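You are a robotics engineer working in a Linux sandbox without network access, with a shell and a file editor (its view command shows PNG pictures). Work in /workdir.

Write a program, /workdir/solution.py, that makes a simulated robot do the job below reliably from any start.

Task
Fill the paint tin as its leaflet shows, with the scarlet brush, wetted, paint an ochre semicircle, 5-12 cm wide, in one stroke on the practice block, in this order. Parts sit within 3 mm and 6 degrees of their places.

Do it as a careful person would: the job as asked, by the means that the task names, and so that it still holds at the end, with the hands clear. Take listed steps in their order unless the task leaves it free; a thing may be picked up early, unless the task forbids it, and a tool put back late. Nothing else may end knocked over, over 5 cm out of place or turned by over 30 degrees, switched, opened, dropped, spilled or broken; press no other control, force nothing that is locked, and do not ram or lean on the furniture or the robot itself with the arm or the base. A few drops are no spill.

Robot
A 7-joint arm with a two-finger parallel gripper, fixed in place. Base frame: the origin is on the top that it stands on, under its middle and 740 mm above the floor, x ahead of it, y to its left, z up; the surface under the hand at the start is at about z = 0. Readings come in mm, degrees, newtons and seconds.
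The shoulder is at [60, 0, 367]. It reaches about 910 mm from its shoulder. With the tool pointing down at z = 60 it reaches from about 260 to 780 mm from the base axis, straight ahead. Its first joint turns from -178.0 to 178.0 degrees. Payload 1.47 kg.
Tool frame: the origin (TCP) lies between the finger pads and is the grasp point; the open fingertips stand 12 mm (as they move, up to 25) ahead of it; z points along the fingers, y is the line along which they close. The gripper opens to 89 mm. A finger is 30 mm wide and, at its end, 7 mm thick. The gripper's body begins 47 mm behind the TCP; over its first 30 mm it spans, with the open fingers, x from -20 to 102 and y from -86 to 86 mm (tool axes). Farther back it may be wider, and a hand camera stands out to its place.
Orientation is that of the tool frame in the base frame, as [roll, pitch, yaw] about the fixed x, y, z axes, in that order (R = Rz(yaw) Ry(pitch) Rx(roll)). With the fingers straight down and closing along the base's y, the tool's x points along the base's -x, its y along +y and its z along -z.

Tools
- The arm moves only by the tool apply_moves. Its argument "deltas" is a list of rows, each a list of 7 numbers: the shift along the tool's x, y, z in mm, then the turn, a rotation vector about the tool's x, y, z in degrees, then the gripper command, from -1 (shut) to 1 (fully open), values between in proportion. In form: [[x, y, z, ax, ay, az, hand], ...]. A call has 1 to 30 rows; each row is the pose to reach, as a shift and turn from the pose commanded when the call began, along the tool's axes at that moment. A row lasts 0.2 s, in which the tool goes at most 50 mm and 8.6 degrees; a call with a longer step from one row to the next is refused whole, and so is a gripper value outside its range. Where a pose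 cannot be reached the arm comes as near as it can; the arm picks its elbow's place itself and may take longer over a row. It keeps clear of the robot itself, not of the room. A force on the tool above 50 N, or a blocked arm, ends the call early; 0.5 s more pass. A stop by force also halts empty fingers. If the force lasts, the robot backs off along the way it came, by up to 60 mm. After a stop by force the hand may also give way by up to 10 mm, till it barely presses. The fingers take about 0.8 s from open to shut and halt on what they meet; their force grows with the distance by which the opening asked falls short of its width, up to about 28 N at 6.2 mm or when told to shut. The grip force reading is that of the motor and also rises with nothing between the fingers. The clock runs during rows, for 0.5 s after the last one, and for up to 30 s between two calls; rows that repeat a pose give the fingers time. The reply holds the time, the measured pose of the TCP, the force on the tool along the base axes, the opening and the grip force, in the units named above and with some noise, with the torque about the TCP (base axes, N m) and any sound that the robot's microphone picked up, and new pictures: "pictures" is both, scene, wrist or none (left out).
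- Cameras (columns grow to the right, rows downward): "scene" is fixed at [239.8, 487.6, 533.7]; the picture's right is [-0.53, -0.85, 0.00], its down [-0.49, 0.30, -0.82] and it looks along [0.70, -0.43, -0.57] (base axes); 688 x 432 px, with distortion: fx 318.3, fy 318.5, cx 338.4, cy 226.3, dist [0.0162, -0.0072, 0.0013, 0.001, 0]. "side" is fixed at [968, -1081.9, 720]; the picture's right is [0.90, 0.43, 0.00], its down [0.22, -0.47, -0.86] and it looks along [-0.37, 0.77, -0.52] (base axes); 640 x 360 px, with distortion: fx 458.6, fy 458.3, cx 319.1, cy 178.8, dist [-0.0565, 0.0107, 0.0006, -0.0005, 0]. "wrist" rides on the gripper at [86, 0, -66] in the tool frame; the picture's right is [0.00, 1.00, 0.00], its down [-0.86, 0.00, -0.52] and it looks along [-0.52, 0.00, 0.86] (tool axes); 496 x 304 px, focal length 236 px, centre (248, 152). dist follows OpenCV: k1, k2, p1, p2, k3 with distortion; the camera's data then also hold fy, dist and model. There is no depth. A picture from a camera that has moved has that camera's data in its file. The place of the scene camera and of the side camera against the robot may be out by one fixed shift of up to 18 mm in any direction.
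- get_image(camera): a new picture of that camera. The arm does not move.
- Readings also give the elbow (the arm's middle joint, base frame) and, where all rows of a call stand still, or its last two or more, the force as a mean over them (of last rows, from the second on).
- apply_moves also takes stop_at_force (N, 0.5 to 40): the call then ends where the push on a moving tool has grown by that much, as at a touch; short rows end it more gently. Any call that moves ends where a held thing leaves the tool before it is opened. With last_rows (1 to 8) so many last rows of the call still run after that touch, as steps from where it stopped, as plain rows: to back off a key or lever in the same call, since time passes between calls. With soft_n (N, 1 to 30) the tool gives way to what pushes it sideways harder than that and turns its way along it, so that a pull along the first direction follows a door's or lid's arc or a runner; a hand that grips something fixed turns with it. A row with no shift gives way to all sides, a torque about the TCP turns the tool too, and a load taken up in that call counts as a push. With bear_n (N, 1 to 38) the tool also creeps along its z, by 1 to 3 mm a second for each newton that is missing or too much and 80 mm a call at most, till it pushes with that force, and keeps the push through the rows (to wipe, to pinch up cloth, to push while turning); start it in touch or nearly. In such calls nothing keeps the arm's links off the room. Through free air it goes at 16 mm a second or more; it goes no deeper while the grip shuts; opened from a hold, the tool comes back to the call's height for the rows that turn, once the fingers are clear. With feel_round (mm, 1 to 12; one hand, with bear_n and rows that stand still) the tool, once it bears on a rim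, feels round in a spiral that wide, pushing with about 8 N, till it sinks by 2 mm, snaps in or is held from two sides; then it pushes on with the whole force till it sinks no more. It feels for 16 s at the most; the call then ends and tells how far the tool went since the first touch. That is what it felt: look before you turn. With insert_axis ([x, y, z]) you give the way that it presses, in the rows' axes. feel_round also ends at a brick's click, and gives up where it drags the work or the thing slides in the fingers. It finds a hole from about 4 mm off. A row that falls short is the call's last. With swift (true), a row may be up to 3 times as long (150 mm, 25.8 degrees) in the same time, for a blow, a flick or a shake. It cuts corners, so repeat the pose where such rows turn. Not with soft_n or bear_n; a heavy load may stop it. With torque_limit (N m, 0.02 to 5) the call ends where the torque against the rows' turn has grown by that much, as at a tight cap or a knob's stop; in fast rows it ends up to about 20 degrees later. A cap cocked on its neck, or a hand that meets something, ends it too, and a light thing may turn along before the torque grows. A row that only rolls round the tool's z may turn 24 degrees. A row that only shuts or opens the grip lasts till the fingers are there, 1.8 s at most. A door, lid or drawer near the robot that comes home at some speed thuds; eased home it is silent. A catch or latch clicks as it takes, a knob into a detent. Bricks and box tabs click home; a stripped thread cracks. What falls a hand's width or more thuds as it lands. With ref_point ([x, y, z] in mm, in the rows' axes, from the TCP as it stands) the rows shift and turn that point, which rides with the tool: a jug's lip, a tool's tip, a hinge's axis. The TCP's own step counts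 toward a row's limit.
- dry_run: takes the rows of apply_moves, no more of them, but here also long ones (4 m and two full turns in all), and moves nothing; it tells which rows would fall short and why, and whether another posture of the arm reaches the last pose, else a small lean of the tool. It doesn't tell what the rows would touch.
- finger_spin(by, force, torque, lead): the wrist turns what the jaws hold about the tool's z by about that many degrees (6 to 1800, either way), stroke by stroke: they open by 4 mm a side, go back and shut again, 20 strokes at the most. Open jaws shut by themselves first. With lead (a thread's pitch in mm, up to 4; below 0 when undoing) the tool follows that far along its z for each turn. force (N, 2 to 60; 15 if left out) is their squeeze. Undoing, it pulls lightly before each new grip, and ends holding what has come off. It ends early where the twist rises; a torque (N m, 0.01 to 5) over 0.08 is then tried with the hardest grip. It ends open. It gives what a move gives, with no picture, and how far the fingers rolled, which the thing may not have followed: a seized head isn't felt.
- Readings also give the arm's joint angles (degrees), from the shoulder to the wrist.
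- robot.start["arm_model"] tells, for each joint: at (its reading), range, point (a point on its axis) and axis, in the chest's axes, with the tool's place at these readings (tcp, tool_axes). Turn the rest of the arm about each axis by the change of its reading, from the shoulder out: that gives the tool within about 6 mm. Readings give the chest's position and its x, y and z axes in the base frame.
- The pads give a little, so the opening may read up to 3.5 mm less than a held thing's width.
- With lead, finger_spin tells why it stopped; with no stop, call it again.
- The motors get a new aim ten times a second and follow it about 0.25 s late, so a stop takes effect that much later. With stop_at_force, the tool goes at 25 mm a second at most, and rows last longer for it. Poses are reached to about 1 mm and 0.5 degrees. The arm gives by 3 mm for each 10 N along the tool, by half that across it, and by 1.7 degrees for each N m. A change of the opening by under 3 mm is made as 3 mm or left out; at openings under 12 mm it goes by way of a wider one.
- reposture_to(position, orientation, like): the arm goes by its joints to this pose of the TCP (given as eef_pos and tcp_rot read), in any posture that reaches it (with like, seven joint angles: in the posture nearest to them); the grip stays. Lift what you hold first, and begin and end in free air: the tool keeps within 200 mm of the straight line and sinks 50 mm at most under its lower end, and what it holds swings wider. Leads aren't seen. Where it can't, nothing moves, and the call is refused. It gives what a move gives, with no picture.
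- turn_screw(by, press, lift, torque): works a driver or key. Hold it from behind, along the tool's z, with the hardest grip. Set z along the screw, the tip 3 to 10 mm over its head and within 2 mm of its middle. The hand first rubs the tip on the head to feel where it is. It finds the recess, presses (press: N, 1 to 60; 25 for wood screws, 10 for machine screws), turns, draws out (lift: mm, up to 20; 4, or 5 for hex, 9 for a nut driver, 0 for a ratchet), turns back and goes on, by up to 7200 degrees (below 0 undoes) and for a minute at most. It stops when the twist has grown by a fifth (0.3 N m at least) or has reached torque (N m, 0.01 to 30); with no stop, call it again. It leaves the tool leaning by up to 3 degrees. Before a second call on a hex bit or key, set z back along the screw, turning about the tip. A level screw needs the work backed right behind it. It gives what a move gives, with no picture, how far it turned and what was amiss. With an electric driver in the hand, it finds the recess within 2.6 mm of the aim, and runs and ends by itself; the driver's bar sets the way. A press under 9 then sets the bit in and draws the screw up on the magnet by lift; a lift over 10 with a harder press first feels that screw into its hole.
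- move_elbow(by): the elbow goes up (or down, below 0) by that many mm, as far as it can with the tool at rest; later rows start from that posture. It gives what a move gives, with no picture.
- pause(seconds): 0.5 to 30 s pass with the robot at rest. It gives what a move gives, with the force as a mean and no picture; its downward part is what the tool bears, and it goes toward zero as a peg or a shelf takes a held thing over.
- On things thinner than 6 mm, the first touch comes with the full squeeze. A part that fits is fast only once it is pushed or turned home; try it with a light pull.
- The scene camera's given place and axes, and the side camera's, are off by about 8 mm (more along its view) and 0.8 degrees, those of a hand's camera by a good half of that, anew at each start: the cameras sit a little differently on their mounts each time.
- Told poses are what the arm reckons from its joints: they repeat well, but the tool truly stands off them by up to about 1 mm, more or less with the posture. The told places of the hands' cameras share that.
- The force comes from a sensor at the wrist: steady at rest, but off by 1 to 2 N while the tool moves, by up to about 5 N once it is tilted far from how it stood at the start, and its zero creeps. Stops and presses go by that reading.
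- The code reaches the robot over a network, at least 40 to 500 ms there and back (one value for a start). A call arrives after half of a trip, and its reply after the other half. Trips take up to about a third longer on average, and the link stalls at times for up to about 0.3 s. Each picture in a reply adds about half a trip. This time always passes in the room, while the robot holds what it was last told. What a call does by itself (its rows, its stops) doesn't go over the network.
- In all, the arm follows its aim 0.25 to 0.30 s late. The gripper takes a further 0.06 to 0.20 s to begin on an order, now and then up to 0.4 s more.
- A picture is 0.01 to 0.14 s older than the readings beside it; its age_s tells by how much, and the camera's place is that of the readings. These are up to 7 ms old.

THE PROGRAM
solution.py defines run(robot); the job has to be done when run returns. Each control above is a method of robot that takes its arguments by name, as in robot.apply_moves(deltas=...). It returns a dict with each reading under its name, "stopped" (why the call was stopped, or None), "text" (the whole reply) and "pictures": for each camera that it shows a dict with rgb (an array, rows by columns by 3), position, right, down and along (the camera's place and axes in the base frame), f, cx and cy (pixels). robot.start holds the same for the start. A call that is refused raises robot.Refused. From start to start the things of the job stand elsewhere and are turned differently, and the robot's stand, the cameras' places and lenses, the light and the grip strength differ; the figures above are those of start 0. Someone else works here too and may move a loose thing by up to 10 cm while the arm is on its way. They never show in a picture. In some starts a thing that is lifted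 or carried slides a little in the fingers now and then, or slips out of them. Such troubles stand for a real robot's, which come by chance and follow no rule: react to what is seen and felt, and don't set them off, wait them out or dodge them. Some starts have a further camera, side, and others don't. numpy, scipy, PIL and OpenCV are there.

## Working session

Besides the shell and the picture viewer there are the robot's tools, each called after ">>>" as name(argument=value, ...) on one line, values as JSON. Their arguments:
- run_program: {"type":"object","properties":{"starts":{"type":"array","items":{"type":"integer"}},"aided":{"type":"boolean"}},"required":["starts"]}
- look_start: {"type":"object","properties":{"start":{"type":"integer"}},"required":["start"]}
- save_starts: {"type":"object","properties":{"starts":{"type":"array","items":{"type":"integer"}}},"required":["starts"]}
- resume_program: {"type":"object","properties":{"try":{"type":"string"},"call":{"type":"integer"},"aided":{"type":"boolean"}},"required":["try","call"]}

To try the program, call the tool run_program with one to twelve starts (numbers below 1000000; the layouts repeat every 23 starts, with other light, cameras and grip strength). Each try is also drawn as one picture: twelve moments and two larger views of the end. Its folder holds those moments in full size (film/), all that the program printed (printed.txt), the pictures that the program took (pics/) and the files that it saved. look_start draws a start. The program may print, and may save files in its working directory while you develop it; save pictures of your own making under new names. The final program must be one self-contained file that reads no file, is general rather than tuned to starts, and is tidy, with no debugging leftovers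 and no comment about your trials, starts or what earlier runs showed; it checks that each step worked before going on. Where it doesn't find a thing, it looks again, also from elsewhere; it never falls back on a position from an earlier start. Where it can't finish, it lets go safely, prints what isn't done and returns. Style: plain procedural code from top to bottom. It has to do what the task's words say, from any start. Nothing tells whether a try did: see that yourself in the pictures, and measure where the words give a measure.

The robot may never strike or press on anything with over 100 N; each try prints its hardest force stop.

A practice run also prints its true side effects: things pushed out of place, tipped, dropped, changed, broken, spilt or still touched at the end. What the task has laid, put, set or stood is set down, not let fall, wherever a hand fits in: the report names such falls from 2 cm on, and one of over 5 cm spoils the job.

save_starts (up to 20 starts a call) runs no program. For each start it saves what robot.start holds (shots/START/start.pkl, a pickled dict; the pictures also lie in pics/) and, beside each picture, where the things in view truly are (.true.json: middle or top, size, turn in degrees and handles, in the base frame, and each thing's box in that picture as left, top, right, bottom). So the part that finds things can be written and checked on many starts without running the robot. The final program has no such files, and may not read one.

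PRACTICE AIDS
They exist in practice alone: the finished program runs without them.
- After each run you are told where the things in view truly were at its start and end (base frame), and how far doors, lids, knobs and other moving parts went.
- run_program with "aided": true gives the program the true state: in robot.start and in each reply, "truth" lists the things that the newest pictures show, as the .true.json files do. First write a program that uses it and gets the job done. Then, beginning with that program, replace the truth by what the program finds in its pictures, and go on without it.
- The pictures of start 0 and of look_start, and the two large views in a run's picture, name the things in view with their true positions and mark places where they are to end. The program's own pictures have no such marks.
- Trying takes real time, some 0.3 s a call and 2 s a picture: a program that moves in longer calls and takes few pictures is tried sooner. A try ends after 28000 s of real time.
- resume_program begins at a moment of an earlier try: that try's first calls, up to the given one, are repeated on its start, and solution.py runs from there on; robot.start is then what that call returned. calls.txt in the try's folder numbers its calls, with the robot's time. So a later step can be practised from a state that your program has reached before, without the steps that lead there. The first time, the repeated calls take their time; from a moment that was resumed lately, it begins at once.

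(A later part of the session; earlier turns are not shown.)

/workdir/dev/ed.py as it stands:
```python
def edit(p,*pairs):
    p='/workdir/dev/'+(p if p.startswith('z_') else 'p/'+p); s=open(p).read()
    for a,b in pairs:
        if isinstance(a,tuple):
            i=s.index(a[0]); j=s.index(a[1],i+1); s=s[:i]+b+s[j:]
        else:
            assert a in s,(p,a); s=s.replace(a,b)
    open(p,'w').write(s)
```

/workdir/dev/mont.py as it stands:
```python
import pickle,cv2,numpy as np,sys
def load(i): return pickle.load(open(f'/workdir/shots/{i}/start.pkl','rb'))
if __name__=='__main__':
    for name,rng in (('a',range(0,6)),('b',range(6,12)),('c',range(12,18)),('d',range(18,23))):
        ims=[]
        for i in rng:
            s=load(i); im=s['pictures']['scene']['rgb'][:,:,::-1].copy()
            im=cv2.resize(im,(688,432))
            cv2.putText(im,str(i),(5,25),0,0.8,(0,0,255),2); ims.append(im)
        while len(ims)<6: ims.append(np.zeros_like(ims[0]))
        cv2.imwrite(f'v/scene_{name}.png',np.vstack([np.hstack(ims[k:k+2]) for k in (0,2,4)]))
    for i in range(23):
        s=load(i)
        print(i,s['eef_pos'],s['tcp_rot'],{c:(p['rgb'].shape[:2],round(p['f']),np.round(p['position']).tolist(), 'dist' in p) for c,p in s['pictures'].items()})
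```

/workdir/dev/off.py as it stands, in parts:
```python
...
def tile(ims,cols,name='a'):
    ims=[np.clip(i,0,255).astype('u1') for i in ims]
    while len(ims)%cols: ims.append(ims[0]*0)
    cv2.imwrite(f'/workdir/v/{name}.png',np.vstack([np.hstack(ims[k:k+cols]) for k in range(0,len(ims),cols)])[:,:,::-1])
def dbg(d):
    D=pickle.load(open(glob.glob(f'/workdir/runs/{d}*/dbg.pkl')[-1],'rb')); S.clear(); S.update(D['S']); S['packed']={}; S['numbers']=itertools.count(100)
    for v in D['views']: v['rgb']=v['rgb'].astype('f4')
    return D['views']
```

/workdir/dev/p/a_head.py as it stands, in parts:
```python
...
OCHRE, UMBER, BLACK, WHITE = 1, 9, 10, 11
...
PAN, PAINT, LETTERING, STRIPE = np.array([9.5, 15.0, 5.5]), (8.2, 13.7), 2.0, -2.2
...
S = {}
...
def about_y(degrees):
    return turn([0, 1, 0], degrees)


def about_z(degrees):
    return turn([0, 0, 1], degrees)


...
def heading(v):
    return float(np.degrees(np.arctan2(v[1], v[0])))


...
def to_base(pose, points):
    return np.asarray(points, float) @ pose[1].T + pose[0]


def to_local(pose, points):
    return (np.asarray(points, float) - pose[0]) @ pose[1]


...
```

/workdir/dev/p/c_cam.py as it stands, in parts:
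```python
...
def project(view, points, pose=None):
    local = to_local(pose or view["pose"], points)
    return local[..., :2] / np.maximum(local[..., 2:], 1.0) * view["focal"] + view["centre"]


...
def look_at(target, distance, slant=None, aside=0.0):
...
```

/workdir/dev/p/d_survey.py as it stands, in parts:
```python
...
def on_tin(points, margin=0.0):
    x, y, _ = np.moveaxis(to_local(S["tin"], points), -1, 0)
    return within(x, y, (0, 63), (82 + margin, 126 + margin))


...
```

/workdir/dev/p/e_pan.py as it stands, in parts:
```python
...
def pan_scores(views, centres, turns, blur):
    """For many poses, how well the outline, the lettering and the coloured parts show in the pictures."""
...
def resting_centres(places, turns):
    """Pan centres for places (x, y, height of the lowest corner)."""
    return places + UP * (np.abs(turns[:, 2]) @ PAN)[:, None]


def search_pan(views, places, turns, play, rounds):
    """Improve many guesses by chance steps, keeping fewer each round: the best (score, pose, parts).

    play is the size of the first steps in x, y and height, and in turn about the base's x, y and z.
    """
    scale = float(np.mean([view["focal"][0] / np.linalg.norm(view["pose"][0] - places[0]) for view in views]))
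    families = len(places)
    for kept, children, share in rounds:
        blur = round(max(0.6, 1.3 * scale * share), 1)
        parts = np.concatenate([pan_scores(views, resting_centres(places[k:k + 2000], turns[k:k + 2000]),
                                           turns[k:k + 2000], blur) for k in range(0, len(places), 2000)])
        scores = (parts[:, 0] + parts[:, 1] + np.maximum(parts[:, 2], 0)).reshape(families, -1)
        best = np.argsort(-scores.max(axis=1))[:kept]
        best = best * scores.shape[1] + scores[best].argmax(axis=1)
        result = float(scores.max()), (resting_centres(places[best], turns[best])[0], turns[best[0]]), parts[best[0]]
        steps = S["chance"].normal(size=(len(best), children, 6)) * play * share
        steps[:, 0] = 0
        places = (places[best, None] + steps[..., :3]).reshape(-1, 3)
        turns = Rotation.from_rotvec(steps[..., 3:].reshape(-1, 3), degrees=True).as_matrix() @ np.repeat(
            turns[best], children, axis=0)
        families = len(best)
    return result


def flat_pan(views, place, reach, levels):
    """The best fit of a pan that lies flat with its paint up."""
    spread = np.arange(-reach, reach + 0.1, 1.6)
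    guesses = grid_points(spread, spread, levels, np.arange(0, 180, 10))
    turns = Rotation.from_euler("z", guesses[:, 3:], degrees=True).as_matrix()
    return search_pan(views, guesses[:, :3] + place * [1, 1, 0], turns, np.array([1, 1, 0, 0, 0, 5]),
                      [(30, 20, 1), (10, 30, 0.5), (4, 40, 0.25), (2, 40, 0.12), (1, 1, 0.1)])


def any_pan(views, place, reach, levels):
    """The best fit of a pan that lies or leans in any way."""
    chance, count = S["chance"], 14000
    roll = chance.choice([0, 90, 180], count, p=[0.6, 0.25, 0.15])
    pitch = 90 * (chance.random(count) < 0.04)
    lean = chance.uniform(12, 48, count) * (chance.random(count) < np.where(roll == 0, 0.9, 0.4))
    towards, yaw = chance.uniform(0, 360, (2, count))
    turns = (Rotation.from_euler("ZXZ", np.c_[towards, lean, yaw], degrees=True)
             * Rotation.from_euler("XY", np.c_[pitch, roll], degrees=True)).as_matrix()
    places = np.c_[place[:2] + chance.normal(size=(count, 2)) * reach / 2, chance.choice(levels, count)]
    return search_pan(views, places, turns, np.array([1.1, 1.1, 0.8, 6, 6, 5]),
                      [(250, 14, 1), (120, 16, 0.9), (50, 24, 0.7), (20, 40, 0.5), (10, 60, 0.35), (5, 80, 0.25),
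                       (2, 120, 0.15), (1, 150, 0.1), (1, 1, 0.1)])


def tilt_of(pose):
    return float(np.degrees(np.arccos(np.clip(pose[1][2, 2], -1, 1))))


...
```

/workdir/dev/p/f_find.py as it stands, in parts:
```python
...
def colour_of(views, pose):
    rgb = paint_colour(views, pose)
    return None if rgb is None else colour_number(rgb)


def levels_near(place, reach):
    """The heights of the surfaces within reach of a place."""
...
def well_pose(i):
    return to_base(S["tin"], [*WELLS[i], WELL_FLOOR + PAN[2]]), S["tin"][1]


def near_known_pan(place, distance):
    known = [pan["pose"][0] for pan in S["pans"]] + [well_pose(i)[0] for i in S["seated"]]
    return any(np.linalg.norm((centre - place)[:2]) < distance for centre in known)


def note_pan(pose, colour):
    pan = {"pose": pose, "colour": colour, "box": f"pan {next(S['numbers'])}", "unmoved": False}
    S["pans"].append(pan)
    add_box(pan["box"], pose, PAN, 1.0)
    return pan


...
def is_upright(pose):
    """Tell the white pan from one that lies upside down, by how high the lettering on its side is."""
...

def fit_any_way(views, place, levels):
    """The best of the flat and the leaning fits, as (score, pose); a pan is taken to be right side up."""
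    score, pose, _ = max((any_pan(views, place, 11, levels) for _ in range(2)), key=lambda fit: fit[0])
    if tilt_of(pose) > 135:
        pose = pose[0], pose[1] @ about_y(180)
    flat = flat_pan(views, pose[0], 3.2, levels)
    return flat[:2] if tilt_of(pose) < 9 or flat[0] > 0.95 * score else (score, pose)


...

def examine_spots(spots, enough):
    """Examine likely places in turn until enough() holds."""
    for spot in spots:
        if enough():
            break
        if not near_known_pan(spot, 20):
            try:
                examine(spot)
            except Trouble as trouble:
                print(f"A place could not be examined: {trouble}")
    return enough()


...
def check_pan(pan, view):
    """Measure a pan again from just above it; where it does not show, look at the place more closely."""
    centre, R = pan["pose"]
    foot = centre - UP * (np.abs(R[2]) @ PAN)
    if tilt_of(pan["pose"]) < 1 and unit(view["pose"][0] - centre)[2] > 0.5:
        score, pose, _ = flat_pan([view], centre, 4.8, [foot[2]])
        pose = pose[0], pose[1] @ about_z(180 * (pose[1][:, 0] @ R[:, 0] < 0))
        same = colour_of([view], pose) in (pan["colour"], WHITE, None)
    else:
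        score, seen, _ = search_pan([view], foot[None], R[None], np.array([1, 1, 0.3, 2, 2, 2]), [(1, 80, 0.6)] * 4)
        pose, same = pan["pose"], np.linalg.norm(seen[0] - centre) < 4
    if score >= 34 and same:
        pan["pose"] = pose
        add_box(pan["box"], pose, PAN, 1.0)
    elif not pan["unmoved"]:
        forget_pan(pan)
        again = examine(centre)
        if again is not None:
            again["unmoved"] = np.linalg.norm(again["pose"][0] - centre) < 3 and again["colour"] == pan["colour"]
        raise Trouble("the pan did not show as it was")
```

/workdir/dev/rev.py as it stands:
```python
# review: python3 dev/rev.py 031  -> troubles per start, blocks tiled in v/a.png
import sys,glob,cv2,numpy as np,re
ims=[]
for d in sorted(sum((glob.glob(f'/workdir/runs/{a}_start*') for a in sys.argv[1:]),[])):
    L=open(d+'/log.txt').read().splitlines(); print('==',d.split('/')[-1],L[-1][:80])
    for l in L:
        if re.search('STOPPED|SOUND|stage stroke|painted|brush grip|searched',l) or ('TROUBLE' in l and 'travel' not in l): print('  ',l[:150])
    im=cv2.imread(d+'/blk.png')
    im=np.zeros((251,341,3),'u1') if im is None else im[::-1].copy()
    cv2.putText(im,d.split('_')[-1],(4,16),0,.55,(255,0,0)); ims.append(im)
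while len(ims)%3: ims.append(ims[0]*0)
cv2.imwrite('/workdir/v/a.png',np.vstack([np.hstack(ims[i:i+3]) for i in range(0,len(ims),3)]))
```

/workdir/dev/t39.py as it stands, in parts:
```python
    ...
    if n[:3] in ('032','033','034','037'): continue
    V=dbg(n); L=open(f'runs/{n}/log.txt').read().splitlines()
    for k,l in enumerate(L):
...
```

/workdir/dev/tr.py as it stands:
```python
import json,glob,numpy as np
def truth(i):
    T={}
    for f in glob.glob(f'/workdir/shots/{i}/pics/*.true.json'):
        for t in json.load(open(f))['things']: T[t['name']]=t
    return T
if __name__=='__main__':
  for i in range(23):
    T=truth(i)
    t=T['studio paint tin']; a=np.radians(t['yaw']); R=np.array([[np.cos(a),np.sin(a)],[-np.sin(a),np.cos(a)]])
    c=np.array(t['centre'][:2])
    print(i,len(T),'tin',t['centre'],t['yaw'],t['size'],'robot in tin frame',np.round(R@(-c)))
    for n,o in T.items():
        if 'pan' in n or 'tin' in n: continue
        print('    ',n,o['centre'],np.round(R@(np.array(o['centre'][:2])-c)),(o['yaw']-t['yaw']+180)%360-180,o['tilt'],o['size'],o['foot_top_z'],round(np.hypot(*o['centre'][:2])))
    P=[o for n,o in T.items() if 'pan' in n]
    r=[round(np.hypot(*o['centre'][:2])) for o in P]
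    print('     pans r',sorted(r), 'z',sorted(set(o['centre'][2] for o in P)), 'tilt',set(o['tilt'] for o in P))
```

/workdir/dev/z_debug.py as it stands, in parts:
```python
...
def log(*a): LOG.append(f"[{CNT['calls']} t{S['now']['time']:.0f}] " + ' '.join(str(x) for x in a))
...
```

```bash
cd /workdir; python3 dev/rev.py 039 | grep -v 'not found' | cut -c1-150 | head -60; sed -n 1,62p runs/039_start38/log.txt | cut -c1-170
```

```text
== 039_start33 [547 t1071] PRINT The tin is filled and the semicircle is painted.
   [506 t971] brush grip [180.0, -19.0, 11.8, 13.2, 86.2] [  1.  12.  -6. 154. -27.  30. -23.]
   [533 t1037] stage stroke 260 27 78 [  -3.    7.    3.  159.   59.   20. -137.] [180.0, 38.6, 11.8, 13.2, 85.2]
   [545 t1067] painted True v109
   [547 t1071] PRINT The tin is filled and the semicircle is painted.
== 039_start37 [590 t1110] PRINT The tin is filled and the semicircle is painted.
   [162 t308] STOPPED reposture_to the held thing left the tool; the commanded pose is now the measured one
   [545 t1001] brush grip [180.0, -22.0, 11.3, 13.2, 86.7] [ 39.  14.  -2. 151. -33.  33. -24.]
   [576 t1077] stage stroke 280 31 71 [  49.   -1.    0.  168.   74.   12. -124.] [180.0, 39.7, 11.3, 13.2, 90.9]
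   [588 t1107] painted True v119
   [590 t1110] PRINT The tin is filled and the semicircle is painted.
== 039_start38 [1742 t3441] PRINT Not done: the lemon yellow pan, the yellow ochre pan, the ora
== 039_start40 [423 t792] PRINT The tin is filled and the semicircle is painted.
   [376 t669] brush grip [180.0, -22.0, 11.3, 13.2, 86.7] [ -21.   69.   -2.   58.  -13.   33. -147.]
   [405 t743] stage stroke 60 27 52 [-15.  47.  -4.  89. -18.  49. 115.] [180.0, 37.8, 11.3, 13.2, 90.2]
   [409 t758] command TROUBLE reposture_to was refused: it found no way there; nothing moved
   [421 t789] painted True v94
   [423 t792] PRINT The tin is filled and the semicircle is painted.
== 039_start42 [467 t955] PRINT The tin is filled and the semicircle is painted.
   [148 t315] check_pan TROUBLE the pan did not show as it was
   [155 t330] searched
   [424 t848] brush grip [180.0, 0.0, 15.0, 13.2, 83.0] [ 12.   6.   4. 169.  -2.   5. -70.]
   [453 t922] stage stroke 300 35 79 [  32.   -2.    0.  168.   41.   17. -127.] [180.0, 40.4, 15.0, 13.2, 84.0]
   [465 t952] painted True v106
   [467 t955] PRINT The tin is filled and the semicircle is painted.
== 039_start45 [623 t1162] PRINT The tin is filled and the semicircle is painted.
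   [157 t300] STOPPED apply_moves stopped in row 5: the held thing left the tool; the commanded pose is now the measured one
   [157 t300] take TROUBLE the thing slipped out of the fingers
   [179 t337] STOPPED reposture_to the held thing left the tool; the commanded pose is now the measured one
   [201 t378] command TROUBLE reposture_to was refused: it found no way there; nothing moved
   [264 t509] searched
   [306 t579] check_pan TROUBLE the pan did not show as it was
   [313 t588] searched
   [375 t698] STOPPED reposture_to the held thing left the tool; the commanded pose is now the measured one
   [581 t1064] brush grip [180.0, -22.0, 11.3, 13.2, 86.7] [  28.   68.   -2.   59.  -16.   34. -141.]
   [607 t1128] stage stroke 240 27 44 [ -4.  31.  12. 124.  34.  16. -86.] [180.0, 40.5, 11.3, 13.2, 89.9]
   [621 t1160] painted True v140
   [623 t1162] PRINT The tin is filled and the semicircle is painted.
[26 t53] posture off [ 51.6  -1.8   0.2 140.8 -27.7  62.1 142.4] [ 63.7  -1.7 -11.9 140.8 -28.1  62.4 142.8]
[58 t122] examine [-235.5 -190.    14. ] v19 (7, 0, 117) | turquoise whol d[-0.2 -0.5  0.5] tilt 0 yaw -63.0
[64 t135] examine [-346.5  -14.5   14. ] v22 (4, 0, 163) | rose whole pan d[-0.2  0.3  0.5] tilt 0 yaw 163.0
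[71 t146] examine [-382.5  105.5   14. ] v25 (3, 0, 129) | cadmium red wh d[-0.8 -0.4  0.5] tilt 0 yaw -51.0
[74 t153] examine [-163.5  101.    14. ] v26 (2, 0, 148) | orange whole p d[-0.6 -0.4  0.5] tilt 0 yaw 148.0
[76 t155] examine [-145.5   15.5   14. ] v27 (1, 0, 23) | yellow ochre w d[-1.1  0.   0.5] tilt 0 yaw 24.0
[79 t159] examine [-300.    42.5   14. ] v28 (6, 0, 90) | cobalt blue wh d[-0.8 -0.4  0.5] tilt 0 yaw 89.0
[88 t177] upright True v32
[88 t177] examine [-202.5  185.    14. ] v32 (11, 0, 6) | chinese white  d[-0.2 -0.1  0.5] tilt 0 yaw -174.0
[95 t193] examine [-240.  -94.   14.] v35 (5, 39, 83) | violet whole p d[-0.  -0.1 -0.2] tilt 42 yaw -96.0
[102 t210] examine [-87.  -98.5  14. ] v38 (8, 27, 106) | sap green whol d[-0.7  0.3  0.2] tilt 29 yaw -75.0
[111 t228] examine [-385.5   24.5   14. ] v41 (0, 0, 170) | lemon yellow w d[-0.7 -0.4  0.5] tilt 0 yaw 170.0
[115 t237] examine [  97.5 -160.    14. ] v42 (9, 0, 80) | burnt umber wh d[-0.9 -0.4  0.5] tilt 0 yaw -100.0
[117 t240] examine [-139.5  -61.    14. ] v43 None 
[120 t244] examine [-384.  -88.   14.] v44 None 
[120 t244] bearings [ 3.   1.  -9.3  0.4 -0.1  0.3] [array([204., -10.]), array([149., 140.]), array([-202.5,  151. ]), array([276.,  90.])]
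[120 t244] turning 0 0 ([270.0, 20.0, 0.0, 4.0, 0.3], 20.0, np.float64(33.0), np.float64(5.6), array([74., 66.,  1., 62.,  2., 31., -8.]))
[123 t254] check_pan 0 v45 170.6 | lemon yellow w d[-0.7 -0.1  0.5] tilt 0 yaw 170.0
[125 t258]   down err(tool) [-0.5  0.   0. ] rot [-0.4  0.  -0.1] 
[127 t261] took 19.2 27.7
[131 t269]   down err(tool) [  7.   -0.1 -17.6] rot [-0.4  0.1 -0.1] stopped
[131 t269] touch 10.9 [0.5, -0.9, 0.5] 18.9
[133 t272] aside [-220.    -4.5   11.7]
[140 t289] examine [-220.    -4.5   11.7] v48 (0, 26, 170) | lemon yellow w d[-0.4 -0.2 -0.4] tilt 27 yaw 170.0
[140 t289] turning 0 26 ([270.0, 10.0, 0.0, 0.0, 1.4], 10.0, np.float64(33.0), np.float64(3.3), array([74., 59., -0., 67., -2., 70., -5.]))
[143 t298] check_pan 0 v49 170.1 | lemon yellow w d[-0.4 -0.2 -0.4] tilt 27 yaw 170.0
[145 t301]   down err(tool) [ 0.7 -0.2  0.6] rot [-0.  -0.1 -0.1] 
[147 t304] took 19.2 28.4
[153 t315]   down err(tool) [  3.9   0.1 -18.8] rot [0.1 0.  0. ] stopped
[153 t315] touch 11.18 [-0.1, -0.6, 0.4] 18.9
[155 t318] aside [-200.   -24.5   11.7]
[162 t335] examine [-200.   -24.5   11.7] v52 (0, 21, 171) | lemon yellow w d[-2.   1.3  2.1] tilt 0 yaw 170.0
[162 t335] turning 0 21 ([270.0, 0.0, 0.0, 0.0, 4.0], 0.0, np.float64(33.0), np.float64(3.2), array([ 86.,  47.,  -5.,  90., -19.,  54.,  16.]))
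[165 t342] check_pan 0 v53 171.1 | lemon yellow w d[-2.   1.3  2.1] tilt 0 yaw 170.0
[167 t346]   down err(tool) [-0.5  0.4 -0.2] rot [ 0.2 -0.   0.1] 
[169 t349] took 20.7 27.2
[174 t358]   down err(tool) [  0.3   0.2 -20.3] rot [ 0.1  0.4 -0.3] stopped
[174 t358] touch 12.3 [-0.2, -0.8, -0.2] 20.7
[176 t361] aside [-200.   -24.5   11.7]
[183 t378] examine [-200.   -24.5   11.7] v56 None 
[193 t398] examine [-199.5  -19.    18. ] v60 None 
[203 t419] examine [-201.     0.5   18. ] v64 None 
[226 t464] examine [-184.5  -19.    18. ] v72 None 
[229 t470] examine [162.   33.5  18. ] v73 None 
[231 t479] posture off [ 63.7  -1.8 -11.9 140.8 -28.1  62.3 142.8] [ 46.5  -1.7   5.2 140.8 -27.6  62.1 142.3]
[258 t527] travel TROUBLE no free way
[303 t612] examine [-196.5  -14.5   14. ] v94 None 
[309 t621] examine [-396.   120.5   14. ] v97 None 
[312 t628] examine [-243.  -212.5   14. ] v98 None 
[318 t640] examine [-129.    27.5   14. ] v101 None 
[318 t640] search_for_pans TROUBLE a pan was not found
[318 t640] PRINT Trying again: a pan was not found
[330 t663] examine [-202.5  -14.5   18. ] v105 None 
[332 t668] examine [-63. -43.  18.] v106 None 
[342 t690] examine [-199.5  -19.    18. ] v110 (10, 0, 85) | lamp black who d[-0.3  0.1  0.5] tilt 0 yaw 87.0
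[360 t728] examine [246.  20.  18.] v116 None 
[362 t731] examine [258.   -5.5  18. ] v117 None 
[364 t733] examine [190.5  -1.   18. ] v118 None 
[366 t736] examine [136.5  38.   18. ] v119 None 
[444 t890] examine [-181.5  -26.5   14. ] v139 None 
[447 t895] examine [193.5 180.5  14. ] v140 None 
[455 t911] examine [-142.5   98.    14. ] v143 None [ WARN:0@0.012] global loadsave.cpp:275 findDecoder imread_('/workdir/runs/039_start38/blk.png'): can't open/read file: check file path/integrity
```

View /workdir/v/a.png

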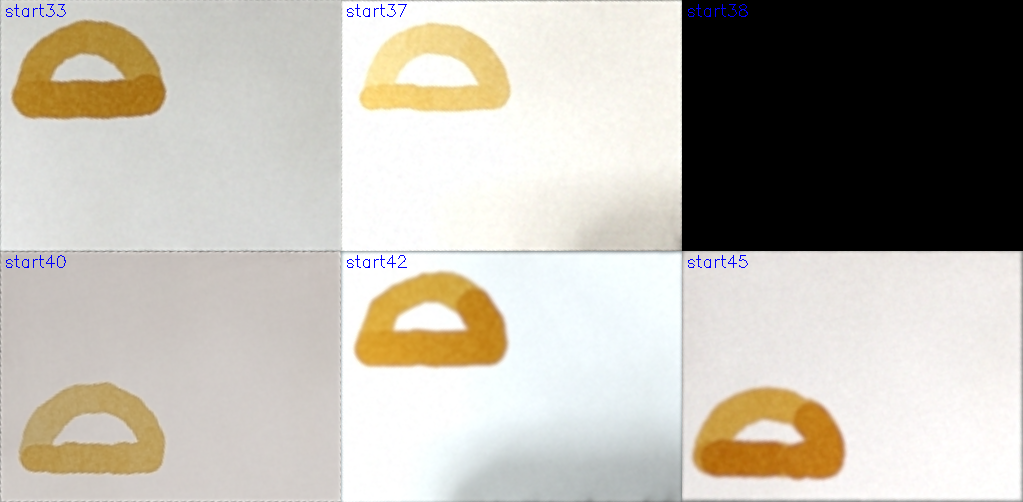

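```bash
cd /workdir && grep -h -B1 '\] aside' runs/02[08]_*/log.txt runs/03[159]_*/log.txt | grep touch | awk '{print $4}' | sort -n | tr '\n' ' '; echo; grep -E 'touch|inhand|stage rub|stage stroke' runs/039_start{37,40,45,33}/log.txt | grep -A4 -B1 'stage rub' | cut -c12-175; grep -B12 -A12 'did not go into' runs/039_start33/log.txt | cut -c1-150 | head -40
```

```text
-1.62 -1.51 -1.13 -1.1 -0.98 -0.9 -0.88 -0.81 -0.76 -0.75 -0.62 -0.52 -0.52 -0.45 -0.45 -0.45 -0.42 -0.42 -0.35 -0.32 -0.32 -0.32 -0.32 -0.26 -0.25 -0.22 -0.22 -0.22 -0.22 -0.17 -0.15 -0.12 -0.12 -0.12 -0.12 -0.12 -0.12 -0.1 -0.1 -0.1 -0.05 -0.05 -0.05 -0.05 -0.05 -0.04 -0.02 -0.02 0.04 0.05 0.05 0.05 0.06 0.08 0.08 0.08 0.08 0.1 0.1 0.1 0.1 0.1 0.18 0.18 0.18 0.18 0.2 0.2 0.2 0.24 0.24 0.25 0.25 0.26 0.28 0.28 0.28 0.28 0.35 0.35 0.35 0.4 0.42 0.46 0.47 0.48 0.5 0.51 0.55 0.58 0.58 0.58 0.75 0.77 0.78 0.78 0.89 0.91 1.06 1.08 1.12 1.18 1.2 1.25 1.28 1.5 1.55 1.68 1.7 1.76 1.93 1.96 1.99 2.08 2.09 2.35 2.7 3.38 3.7 9.55 10.9 11.18 12.3 
art37/log.txt:[550 t1015] inhand steepen_brush mid [ 3.5 -0.1  5.2] model [1.9 0.  3.8] angle 45.7 model 45.0 tip err [ 0.7 -0.1  2.3] 9.6
art37/log.txt:[563 t1038] stage rub 240 40 0 [ 66.  13.  -0. 144.  -1.  21.   7.] [180.0, 45.0, 11.3, 13.2, 86.7]
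art37/log.txt:[566 t1044] touch 0.86 [-0.1, 0.0, -0.6] 9.6
art37/log.txt:[570 t1062] inhand take_up_paint mid [ 3.3 -0.6  8.1] model [3.8 0.  6.9] angle 37.5 model 39.7 tip err [ 1.9  0.8 -1.8] 9.6
art37/log.txt:[576 t1077] stage stroke 280 31 71 [  49.   -1.    0.  168.   74.   12. -124.] [180.0, 39.7, 11.3, 13.2, 90.9]
art37/log.txt:[578 t1088] inhand make_stroke mid [-0.3  0.4 16.9] model [ 3.   0.  16.8] angle -22.3 model -23.3 tip err [-3.4 13.2  2. ] 9.6

art40/log.txt:[383 t689] inhand steepen_brush mid [ 4.6 -0.5  5.4] model [1.9 0.  3.8] angle 45.7 model 45.0 tip err [ 1.8 -0.4  2.5] 9.6
art40/log.txt:[394 t710] stage rub 160 40 0 [-16.  10.  -0. 148.  -1.  19.   4.] [180.0, 45.0, 11.3, 13.2, 86.7]
art40/log.txt:[397 t716] touch -1.52 [0.1, -0.4, 0.6] 9.6
art40/log.txt:[401 t734] inhand take_up_paint mid [3.1 0.2 5.9] model [4.2 0.  7.6] angle 38.7 model 37.8 tip err [-2.1 -0.1 -0.4] 9.6
art40/log.txt:[405 t743] stage stroke 60 27 52 [-15.  47.  -4.  89. -18.  49. 115.] [180.0, 37.8, 11.3, 13.2, 90.2]
art40/log.txt:[407 t753] inhand make_stroke mid [ 0.2  0.2 15.2] model [ 2.4  0.  17.4] angle -24.2 model -25.2 tip err [-1.7 -5.7 -0.6] 9.6

art45/log.txt:[586 t1076] inhand steepen_brush mid [ 3.5 -0.3  4.9] model [1.9 0.  3.8] angle 47.1 model 45.0 tip err [-1.1 -1.6  3.6] 10.1
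art45/log.txt:[597 t1096] stage rub 340 40 1 [  26.   30.    1.  114.    3.   39. -136.] [180.0, 45.0, 11.3, 13.2, 86.7]
art45/log.txt:[600 t1102] touch 1.74 [-0.1, -0.5, 0.1] 10.1
art45/log.txt:[604 t1120] inhand take_up_paint mid [ 1.9 -0.1  8.6] model [3.3 0.  6.3] angle 38.1 model 40.5 tip err [ 1.2 -0.1 -0.9] 9.8
art45/log.txt:[607 t1128] stage stroke 240 27 44 [ -4.  31.  12. 124.  34.  16. -86.] [180.0, 40.5, 11.3, 13.2, 89.9]
art45/log.txt:[609 t1138] inhand make_stroke mid [-0.1  0.7 16.6] model [ 2.   0.  17.1] angle -21.5 model -22.5 tip err [-1.4 -2.3  1.2] 9.8

art33/log.txt:[513 t987] inhand steepen_brush mid [ 2.8 -0.1  3. ] model [2.1 0.  3.4] angle 46.8 model 45.0 tip err [-1.5 -0.6  1.7] 9.5
art33/log.txt:[522 t1005] stage rub 340 40 1 [  16.   35.    1.  104.    2.   43. -145.] [180.0, 45.0, 11.8, 13.2, 86.2]
art33/log.txt:[525 t1011] touch -0.46 [0.3, 0.8, -0.6] 9.5
art33/log.txt:[529 t1029] inhand take_up_paint mid [1.3 0.3 4.7] model [0.8 0.  4.4] angle 39.4 model 38.6 tip err [-0.4  0.6  1.4] 9.5
art33/log.txt:[533 t1037] stage stroke 260 27 78 [  -3.    7.    3.  159.   59.   20. -137.] [180.0, 38.6, 11.8, 13.2, 85.2]
art33/log.txt:[535 t1047] inhand make_stroke mid [-1.9  0.6 16.2] model [-1.7  0.  19.3] angle -23.0 model -24.4 tip err [ -1.  -18.5  -0.2] 9.5
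[194 t387] took 30.0 27.4
[196 t390] tin True [470.1 194.7   1.3] -136.52 v57
[198 t396]   down err(tool) [ 0.4  0.1 -9.7] rot [ 0.1 -0.  -0.1] stopped
[198 t396] touch 5.7 [0.8, 0.7, 0.0] 30.0
[201 t400]   down err(tool) [-0.3 -0.2 -8.6] rot [ 0.   0.4 -0.1] stopped
[201 t400] touch 4.6 [-0.6, 0.0, 0.8] 30.0
[204 t404]   down err(tool) [  0.    0.3 -11.7] rot [ 0.1 -0.1 -0.1] stopped
[204 t404] touch 7.7 [-0.2, -0.1, 0.1] 30.0
[207 t408]   down err(tool) [  0.8   0.5 -11.4] rot [-0.   0.4  0.4] stopped
[207 t408] touch 7.4 [0.0, -0.2, 0.3] 30.0
[210 t412]   down err(tool) [  0.5  -0.1 -10.3] rot [ 0.1 -0.2  0.4] stopped
[210 t412] touch 6.3 [-0.2, -0.1, 0.3] 30.0
[211 t413] PRINT Trying again: it did not go into its place
[217 t428]   down err(tool) [  0.6   0.4 -10.7] rot [-0.1 -0.2 -0. ] stopped
[217 t428] touch 2.7 [-0.4, 0.1, 0.1] 30.0
[219 t431] aside [ -40.6 -145.    -1.3]
[221 t435] examine [ -40.6 -145.    -1.3] v58 (2, 0, 88) | orange whole p d[-1.3  0.7  0.5] tilt 0 yaw 88.0
[224 t440] check_pan 2 v59 87.7 | orange whole p d[-0.8  1.5  0.5] tilt 0 yaw 88.0
[226 t444]   down err(tool) [ 0.7 -0.2  0.2] rot [0.2 0.3 0.1] 
[228 t448] took 30.0 27.1
[230 t450] tin True [469.4 194.    1.3] -136.43 v60
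[232 t456]   down err(tool) [ 0.2  0.2 -5.8] rot [ 0.1  0.1 -0. ] stopped
[232 t456] touch 1.8 [0.1, 0.1, -0.4] 30.0
[235 t460] tin True [469.5 193.9   1.4] -136.47 v61
[235 t460] sits 2 True | orange whole p d[-1.   1.  -0.9] tilt 0 yaw 44.0
```

```bash
cd /workdir && python3 - <<'EOF'
exec(open('dev/off.py').read())
ims=[]
V=dbg('039_start38'); 
for k in (48,52,54,55,56,110): ims.append(cv2.resize(V[k]['rgb'][60:210,168:328],None,fx=1.4,fy=1.4))
del V
for n,v in (('039_start37',118),('039_start40',93),('039_start33',108)):
    V=dbg(n)
    for k in (v-1,v): ims.append(cv2.resize(V[k]['rgb'][0:150,168:328],None,fx=1.4,fy=1.4))
    del V
tile(ims,6)
EOF
```

```text
(no output)
```

View /workdir/v/a.png

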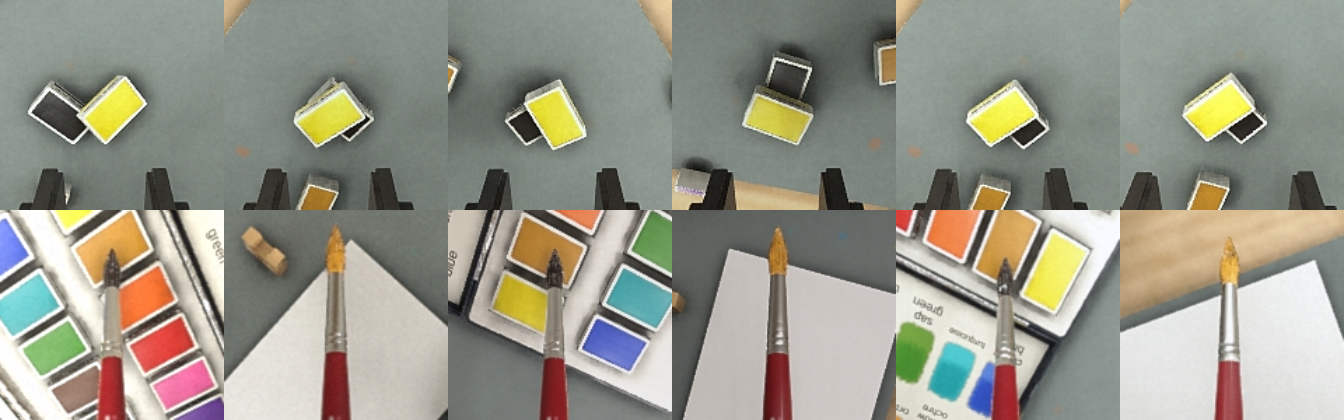

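```bash
cd /workdir && python3 - <<'EOF'
exec(open('/workdir/dev/ed.py').read())
edit('e_pan.py',
("""def search_pan(views, places, turns, play, rounds):
    \"\"\"Improve many guesses by chance steps, keeping fewer each round: the best (score, pose, parts).

    play is the size of the first steps in x, y and height, and in turn about the base's x, y and z.
    \"\"\"
""","""def search_pan(views, places, turns, play, rounds, others=()):
    \"\"\"Improve many guesses by chance steps, keeping fewer each round: the best (score, pose).

    play is the size of the first steps in x, y and height, and in turn about the base's x, y and z.
    A guess does not count where one of the other pans is.
    \"\"\"
"""),
(("        parts = np.concatenate([pan_scores(views, resting","        steps = S[\"chance\"]"),
"""        centres = resting_centres(places, turns)
        parts = np.concatenate([pan_scores(views, centres[k:k + 2000], turns[k:k + 2000], blur)
                                for k in range(0, len(places), 2000)])
        scores = parts[:, 0] + parts[:, 1] + np.maximum(parts[:, 2], 0)
        for other in others:
            scores[np.all(np.abs(to_local(other, centres)) < PAN + [3, 3, 1.5], axis=1)] = -100
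        scores = scores.reshape(families, -1)
        best = np.argsort(-scores.max(axis=1))[:kept]
        best = best * scores.shape[1] + scores[best].argmax(axis=1)
        result = float(scores.max()), (centres[best[0]], turns[best[0]])
"""),
("def flat_pan(views, place, reach, levels):","def flat_pan(views, place, reach, levels, others=()):"),
("(2, 40, 0.12), (1, 1, 0.1)])","(2, 40, 0.12), (1, 1, 0.1)], others)"),
("def any_pan(views, place, reach, levels):","def any_pan(views, place, reach, levels, others):"),
("(1, 150, 0.1), (1, 1, 0.1)])","(1, 150, 0.1), (1, 1, 0.1)], others)"))
edit('f_find.py',
(("def near_known_pan(","def note_pan("),'''def known_pans(place, distance):
    """The poses of the loose and the seated pans within a distance of a place, the nearest first."""
    poses = [pan["pose"] for pan in S["pans"]] + [well_pose(i) for i in S["seated"]]
    poses.sort(key=lambda pose: np.linalg.norm((pose[0] - place)[:2]))
    return [pose for pose in poses if np.linalg.norm((pose[0] - place)[:2]) < distance]


'''),
(("def fit_any_way(","def examine_spots("),'''def fit_any_way(views, place, reach, levels, others):
    """The best of the flat and the leaning fits, as (score, pose); a pan is taken to be right side up."""
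    score, pose = max((any_pan(views, place, reach, levels, others) for _ in range(2)), key=lambda fit: fit[0])
    if tilt_of(pose) > 135:
        pose = pose[0], pose[1] @ about_y(180)
    flat = flat_pan(views, pose[0], 3.2, levels, others)
    return flat if tilt_of(pose) < 9 or flat[0] > 0.95 * score else (score, pose)


def examine(place, reach=11):
    """Look closely at a place and note the new pan that lies there, if there is one, be it on another pan."""
    levels, outward = levels_near(place, 26), heading(place - S["shoulder"])
    place = np.array([place[0], place[1], max(levels) + PAN[2]])
    others, plain = known_pans(place, 60), len(levels) == 1
    levels += [level + 2 * PAN[2] for level in levels]
    slants = [about_z(outward + aside) @ [0.6, 0, -1] for aside in (0, 120, 240)]
    views = [look_at(place, 165, slants[0])]
    score, pose = flat_pan(views, place, reach, levels[:1], others)
    if score < 100 or not plain:
        if score < 34 and any_pan(views, place, reach, levels, others)[0] < 34:
            return None
        views += [look_at(place, 165, slant) for slant in slants[1:]]
        score, pose = fit_any_way(views, place, reach, levels, others)
    if score < 38 + 10 * (tilt_of(pose) > 45 and on_tin(pose[0])):
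        return None
    colour = colour_of(views, pose)
    if colour == WHITE and tilt_of(pose) < 1 and not is_upright(pose):
        pose, colour = (pose[0], pose[1] @ about_y(180)), None
    return note_pan(pose, colour)


'''),
("if not near_known_pan(spot, 20):","if not known_pans(spot, 20):"),
("score, pose, _ = flat_pan([view], centre, 4.8","score, pose = flat_pan([view], centre, 4.8"),
("score, seen, _ = search_pan(","score, seen = search_pan("))
EOF
cat > dev/t42.py <<'EOF'
# re-run examine offline on logged views: python3 dev/t42.py run_dir  (old result vs new)
exec(open('dev/off.py').read()); import re
def replay(n, pick=lambda l:True):
    D=pickle.load(open(f'runs/{n}/dbg.pkl','rb')); S.clear(); S.update(D['S']); S['packed']={}; S['numbers']=itertools.count(100); V=D['views']
    L=open(f'runs/{n}/log.txt').read().splitlines(); last=-1
    for l in L:
        m=re.match(r'\[(\d+) t\d+\] examine \[([^\]]*)\] v(\d+) (.*)',l)
        if not m or not pick(l): continue
        v=int(m[3]); place=to_base(V[v]['tin'],np.array(m[2].split(),float))
        vs=[k for k in range(max(v-3,0),v+1) if np.linalg.norm(project(V[k],np.array([*place[:2],18]))-[248,133])<25 and abs(np.linalg.norm(V[k]['pose'][0]-[*place[:2],18])-165)<100]
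        yield l,place,[{**V[k],'rgb':V[k]['rgb'].astype('f4')} for k in vs][-3:],V[v]
def known_from_truth(view,place,skip):
    S['tin']=view['tin']; S['seated']=set(view['seated']); S['pans']=[]
EOF
grep -c 'examine' runs/03[159]_*/log.txt | tr '\n' ' '; grep -h 'examine' runs/035_start38/log.txt | cut -c1-130 | sed -n 12,60p
```

```text
runs/031_start23/log.txt:20 runs/031_start25/log.txt:21 runs/031_start26/log.txt:19 runs/031_start28/log.txt:21 runs/031_start29/log.txt:15 runs/031_start39/log.txt:19 runs/035_start24/log.txt:17 runs/035_start30/log.txt:18 runs/035_start31/log.txt:16 runs/035_start32/log.txt:14 runs/035_start34/log.txt:17 runs/035_start35/log.txt:20 runs/035_start36/log.txt:17 runs/035_start38/log.txt:84 runs/039_start33/log.txt:19 runs/039_start37/log.txt:23 runs/039_start38/log.txt:115 runs/039_start40/log.txt:14 runs/039_start42/log.txt:17 runs/039_start45/log.txt:27 [118 t242] examine [-138.   -62.5   14. ] v43 (10, 0, 90) | lamp black who d[0.  0.1 0.5] tilt 0 yaw 90.0
[121 t248] examine [145.5 185.   14. ] v44 None 
[124 t252] examine [-381.  -88.   14.] v45 None 
[139 t286] examine [-220.    -4.5   12.5] v47 (0, 0, 171) | lemon yellow w d[-0.2 -0.3  0.5] tilt 0 yaw 170.0
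[160 t328] examine [-59.5  36.   21.5] v53 None 
[172 t353] examine [-58.5  36.5  18. ] v57 None 
[179 t370] examine [-36. 134.  18.] v60 None 
[186 t386] examine [-12.  80.  18.] v63 None 
[193 t403] examine [ 9.  78.5 18. ] v66 None 
[200 t420] examine [-58.5  81.5  18. ] v69 None 
[210 t441] examine [-58.5  29.   18. ] v73 None 
[218 t457] examine [147. 281.  18.] v76 (None, 124, 179) | scarlet brush d[-190.  -131.5   16.2] tilt 91 yaw 91.0
[226 t478] examine [145.9 281.6  11.5] v79 (None, 123, -176) | scarlet brush d[-190.1 -124.6   16.1] tilt 91 yaw 91.0
[236 t501] examine [152.8 281.6  11.5] v82 None 
[249 t526] examine [142.5 284.   18. ] v86 None 
[256 t544] examine [15.  60.5 18. ] v89 None 
[263 t561] examine [40.5 62.  18. ] v92 None 
[266 t567] examine [280.5 -64.   18. ] v93 None 
[270 t574] examine [ 69. 275.  18.] v94 None 
[282 t597] examine [-57.   30.5  18. ] v98 None 
[285 t603] examine [ 10.5 290.   18. ] v99 None 
[293 t619] examine [ 4.5 60.5 18. ] v102 None 
[295 t624] examine [ 39. 140.  18.] v103 None 
[302 t639] examine [57.  60.5 18. ] v106 None 
[308 t652] examine [261.   8.  18.] v108 None 
[310 t654] examine [250.5  38.   18. ] v109 None 
[313 t660] examine [232.5 290.   18. ] v110 None 
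[317 t666] examine [208.5  35.   18. ] v111 None 
[319 t669] examine [211.5 -22.   18. ] v112 None 
[330 t689] examine [-58.5  36.5  18. ] v116 (0, 0, 90) | lemon yellow w d[-0.7  0.2  0.5] tilt 0 yaw 91.0
[368 t760] examine [36. 62. 18.] v126 (None, 105, 8) | orange whole p d[-34.9  56.2  -8.9] tilt 0 yaw 90.0
[380 t784] examine [43.9 70.1 31.3] v130 None 
[391 t806] examine [16.5 62.  18. ] v134 None 
[398 t823] examine [43.5 62.  18. ] v137 None 
[400 t828] examine [246.  89.  18.] v138 None 
[403 t837] examine [208.5  89.   18. ] v139 None 
[405 t840] examine [327.  95.  18.] v140 None 
[414 t858] examine [ 16.5 290.   18. ] v142 None 
[422 t871] examine [145.5 281.   18. ] v145 (None, 88, 15) | scarlet brush d[-203.7 -141.2   15.9] tilt 91 yaw 91.0
[430 t895] examine [136.3 294.8  11.5] v148 (9, 84, 1) | scarlet brush d[-192.5 -139.7   17. ] tilt 91 yaw 91.0
[440 t923] examine [137.6 283.6  10.3] v151 None 
[451 t944] examine [42.  60.5 18. ] v155 None 
[461 t962] examine [160.5 278.   18. ] v158 (9, 0, 0) | scarlet brush d[-198.8 -116.6   21.5] tilt 91 yaw 91.0
[480 t1002] examine [  20.  -145.     0.4] v160 (9, 0, 79) | burnt umber wh d[-0.5  0.   0.5] tilt 0 yaw -101.0
[490 t1036] examine [160.8 289.6   5.9] v163 (10, 108, 7) | scarlet brush d[-207.5 -121.6   15.4] tilt 91 yaw 91.0
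[499 t1058] examine [156.  298.4  12. ] v166 None 
[512 t1084] examine [148.5 279.5  18. ] v170 (None, 124, -178) | scarlet brush d[-190.1 -125.    16.5] tilt 91 yaw 91.0
[520 t1105] examine [152.4 281.   10.9] v173 None 
[533 t1131] examine [157.5 278.   18. ] v177 (None, 122, 177) | scarlet brush d[-190.3 -109.4   17.1] tilt 91 yaw 91.0
```

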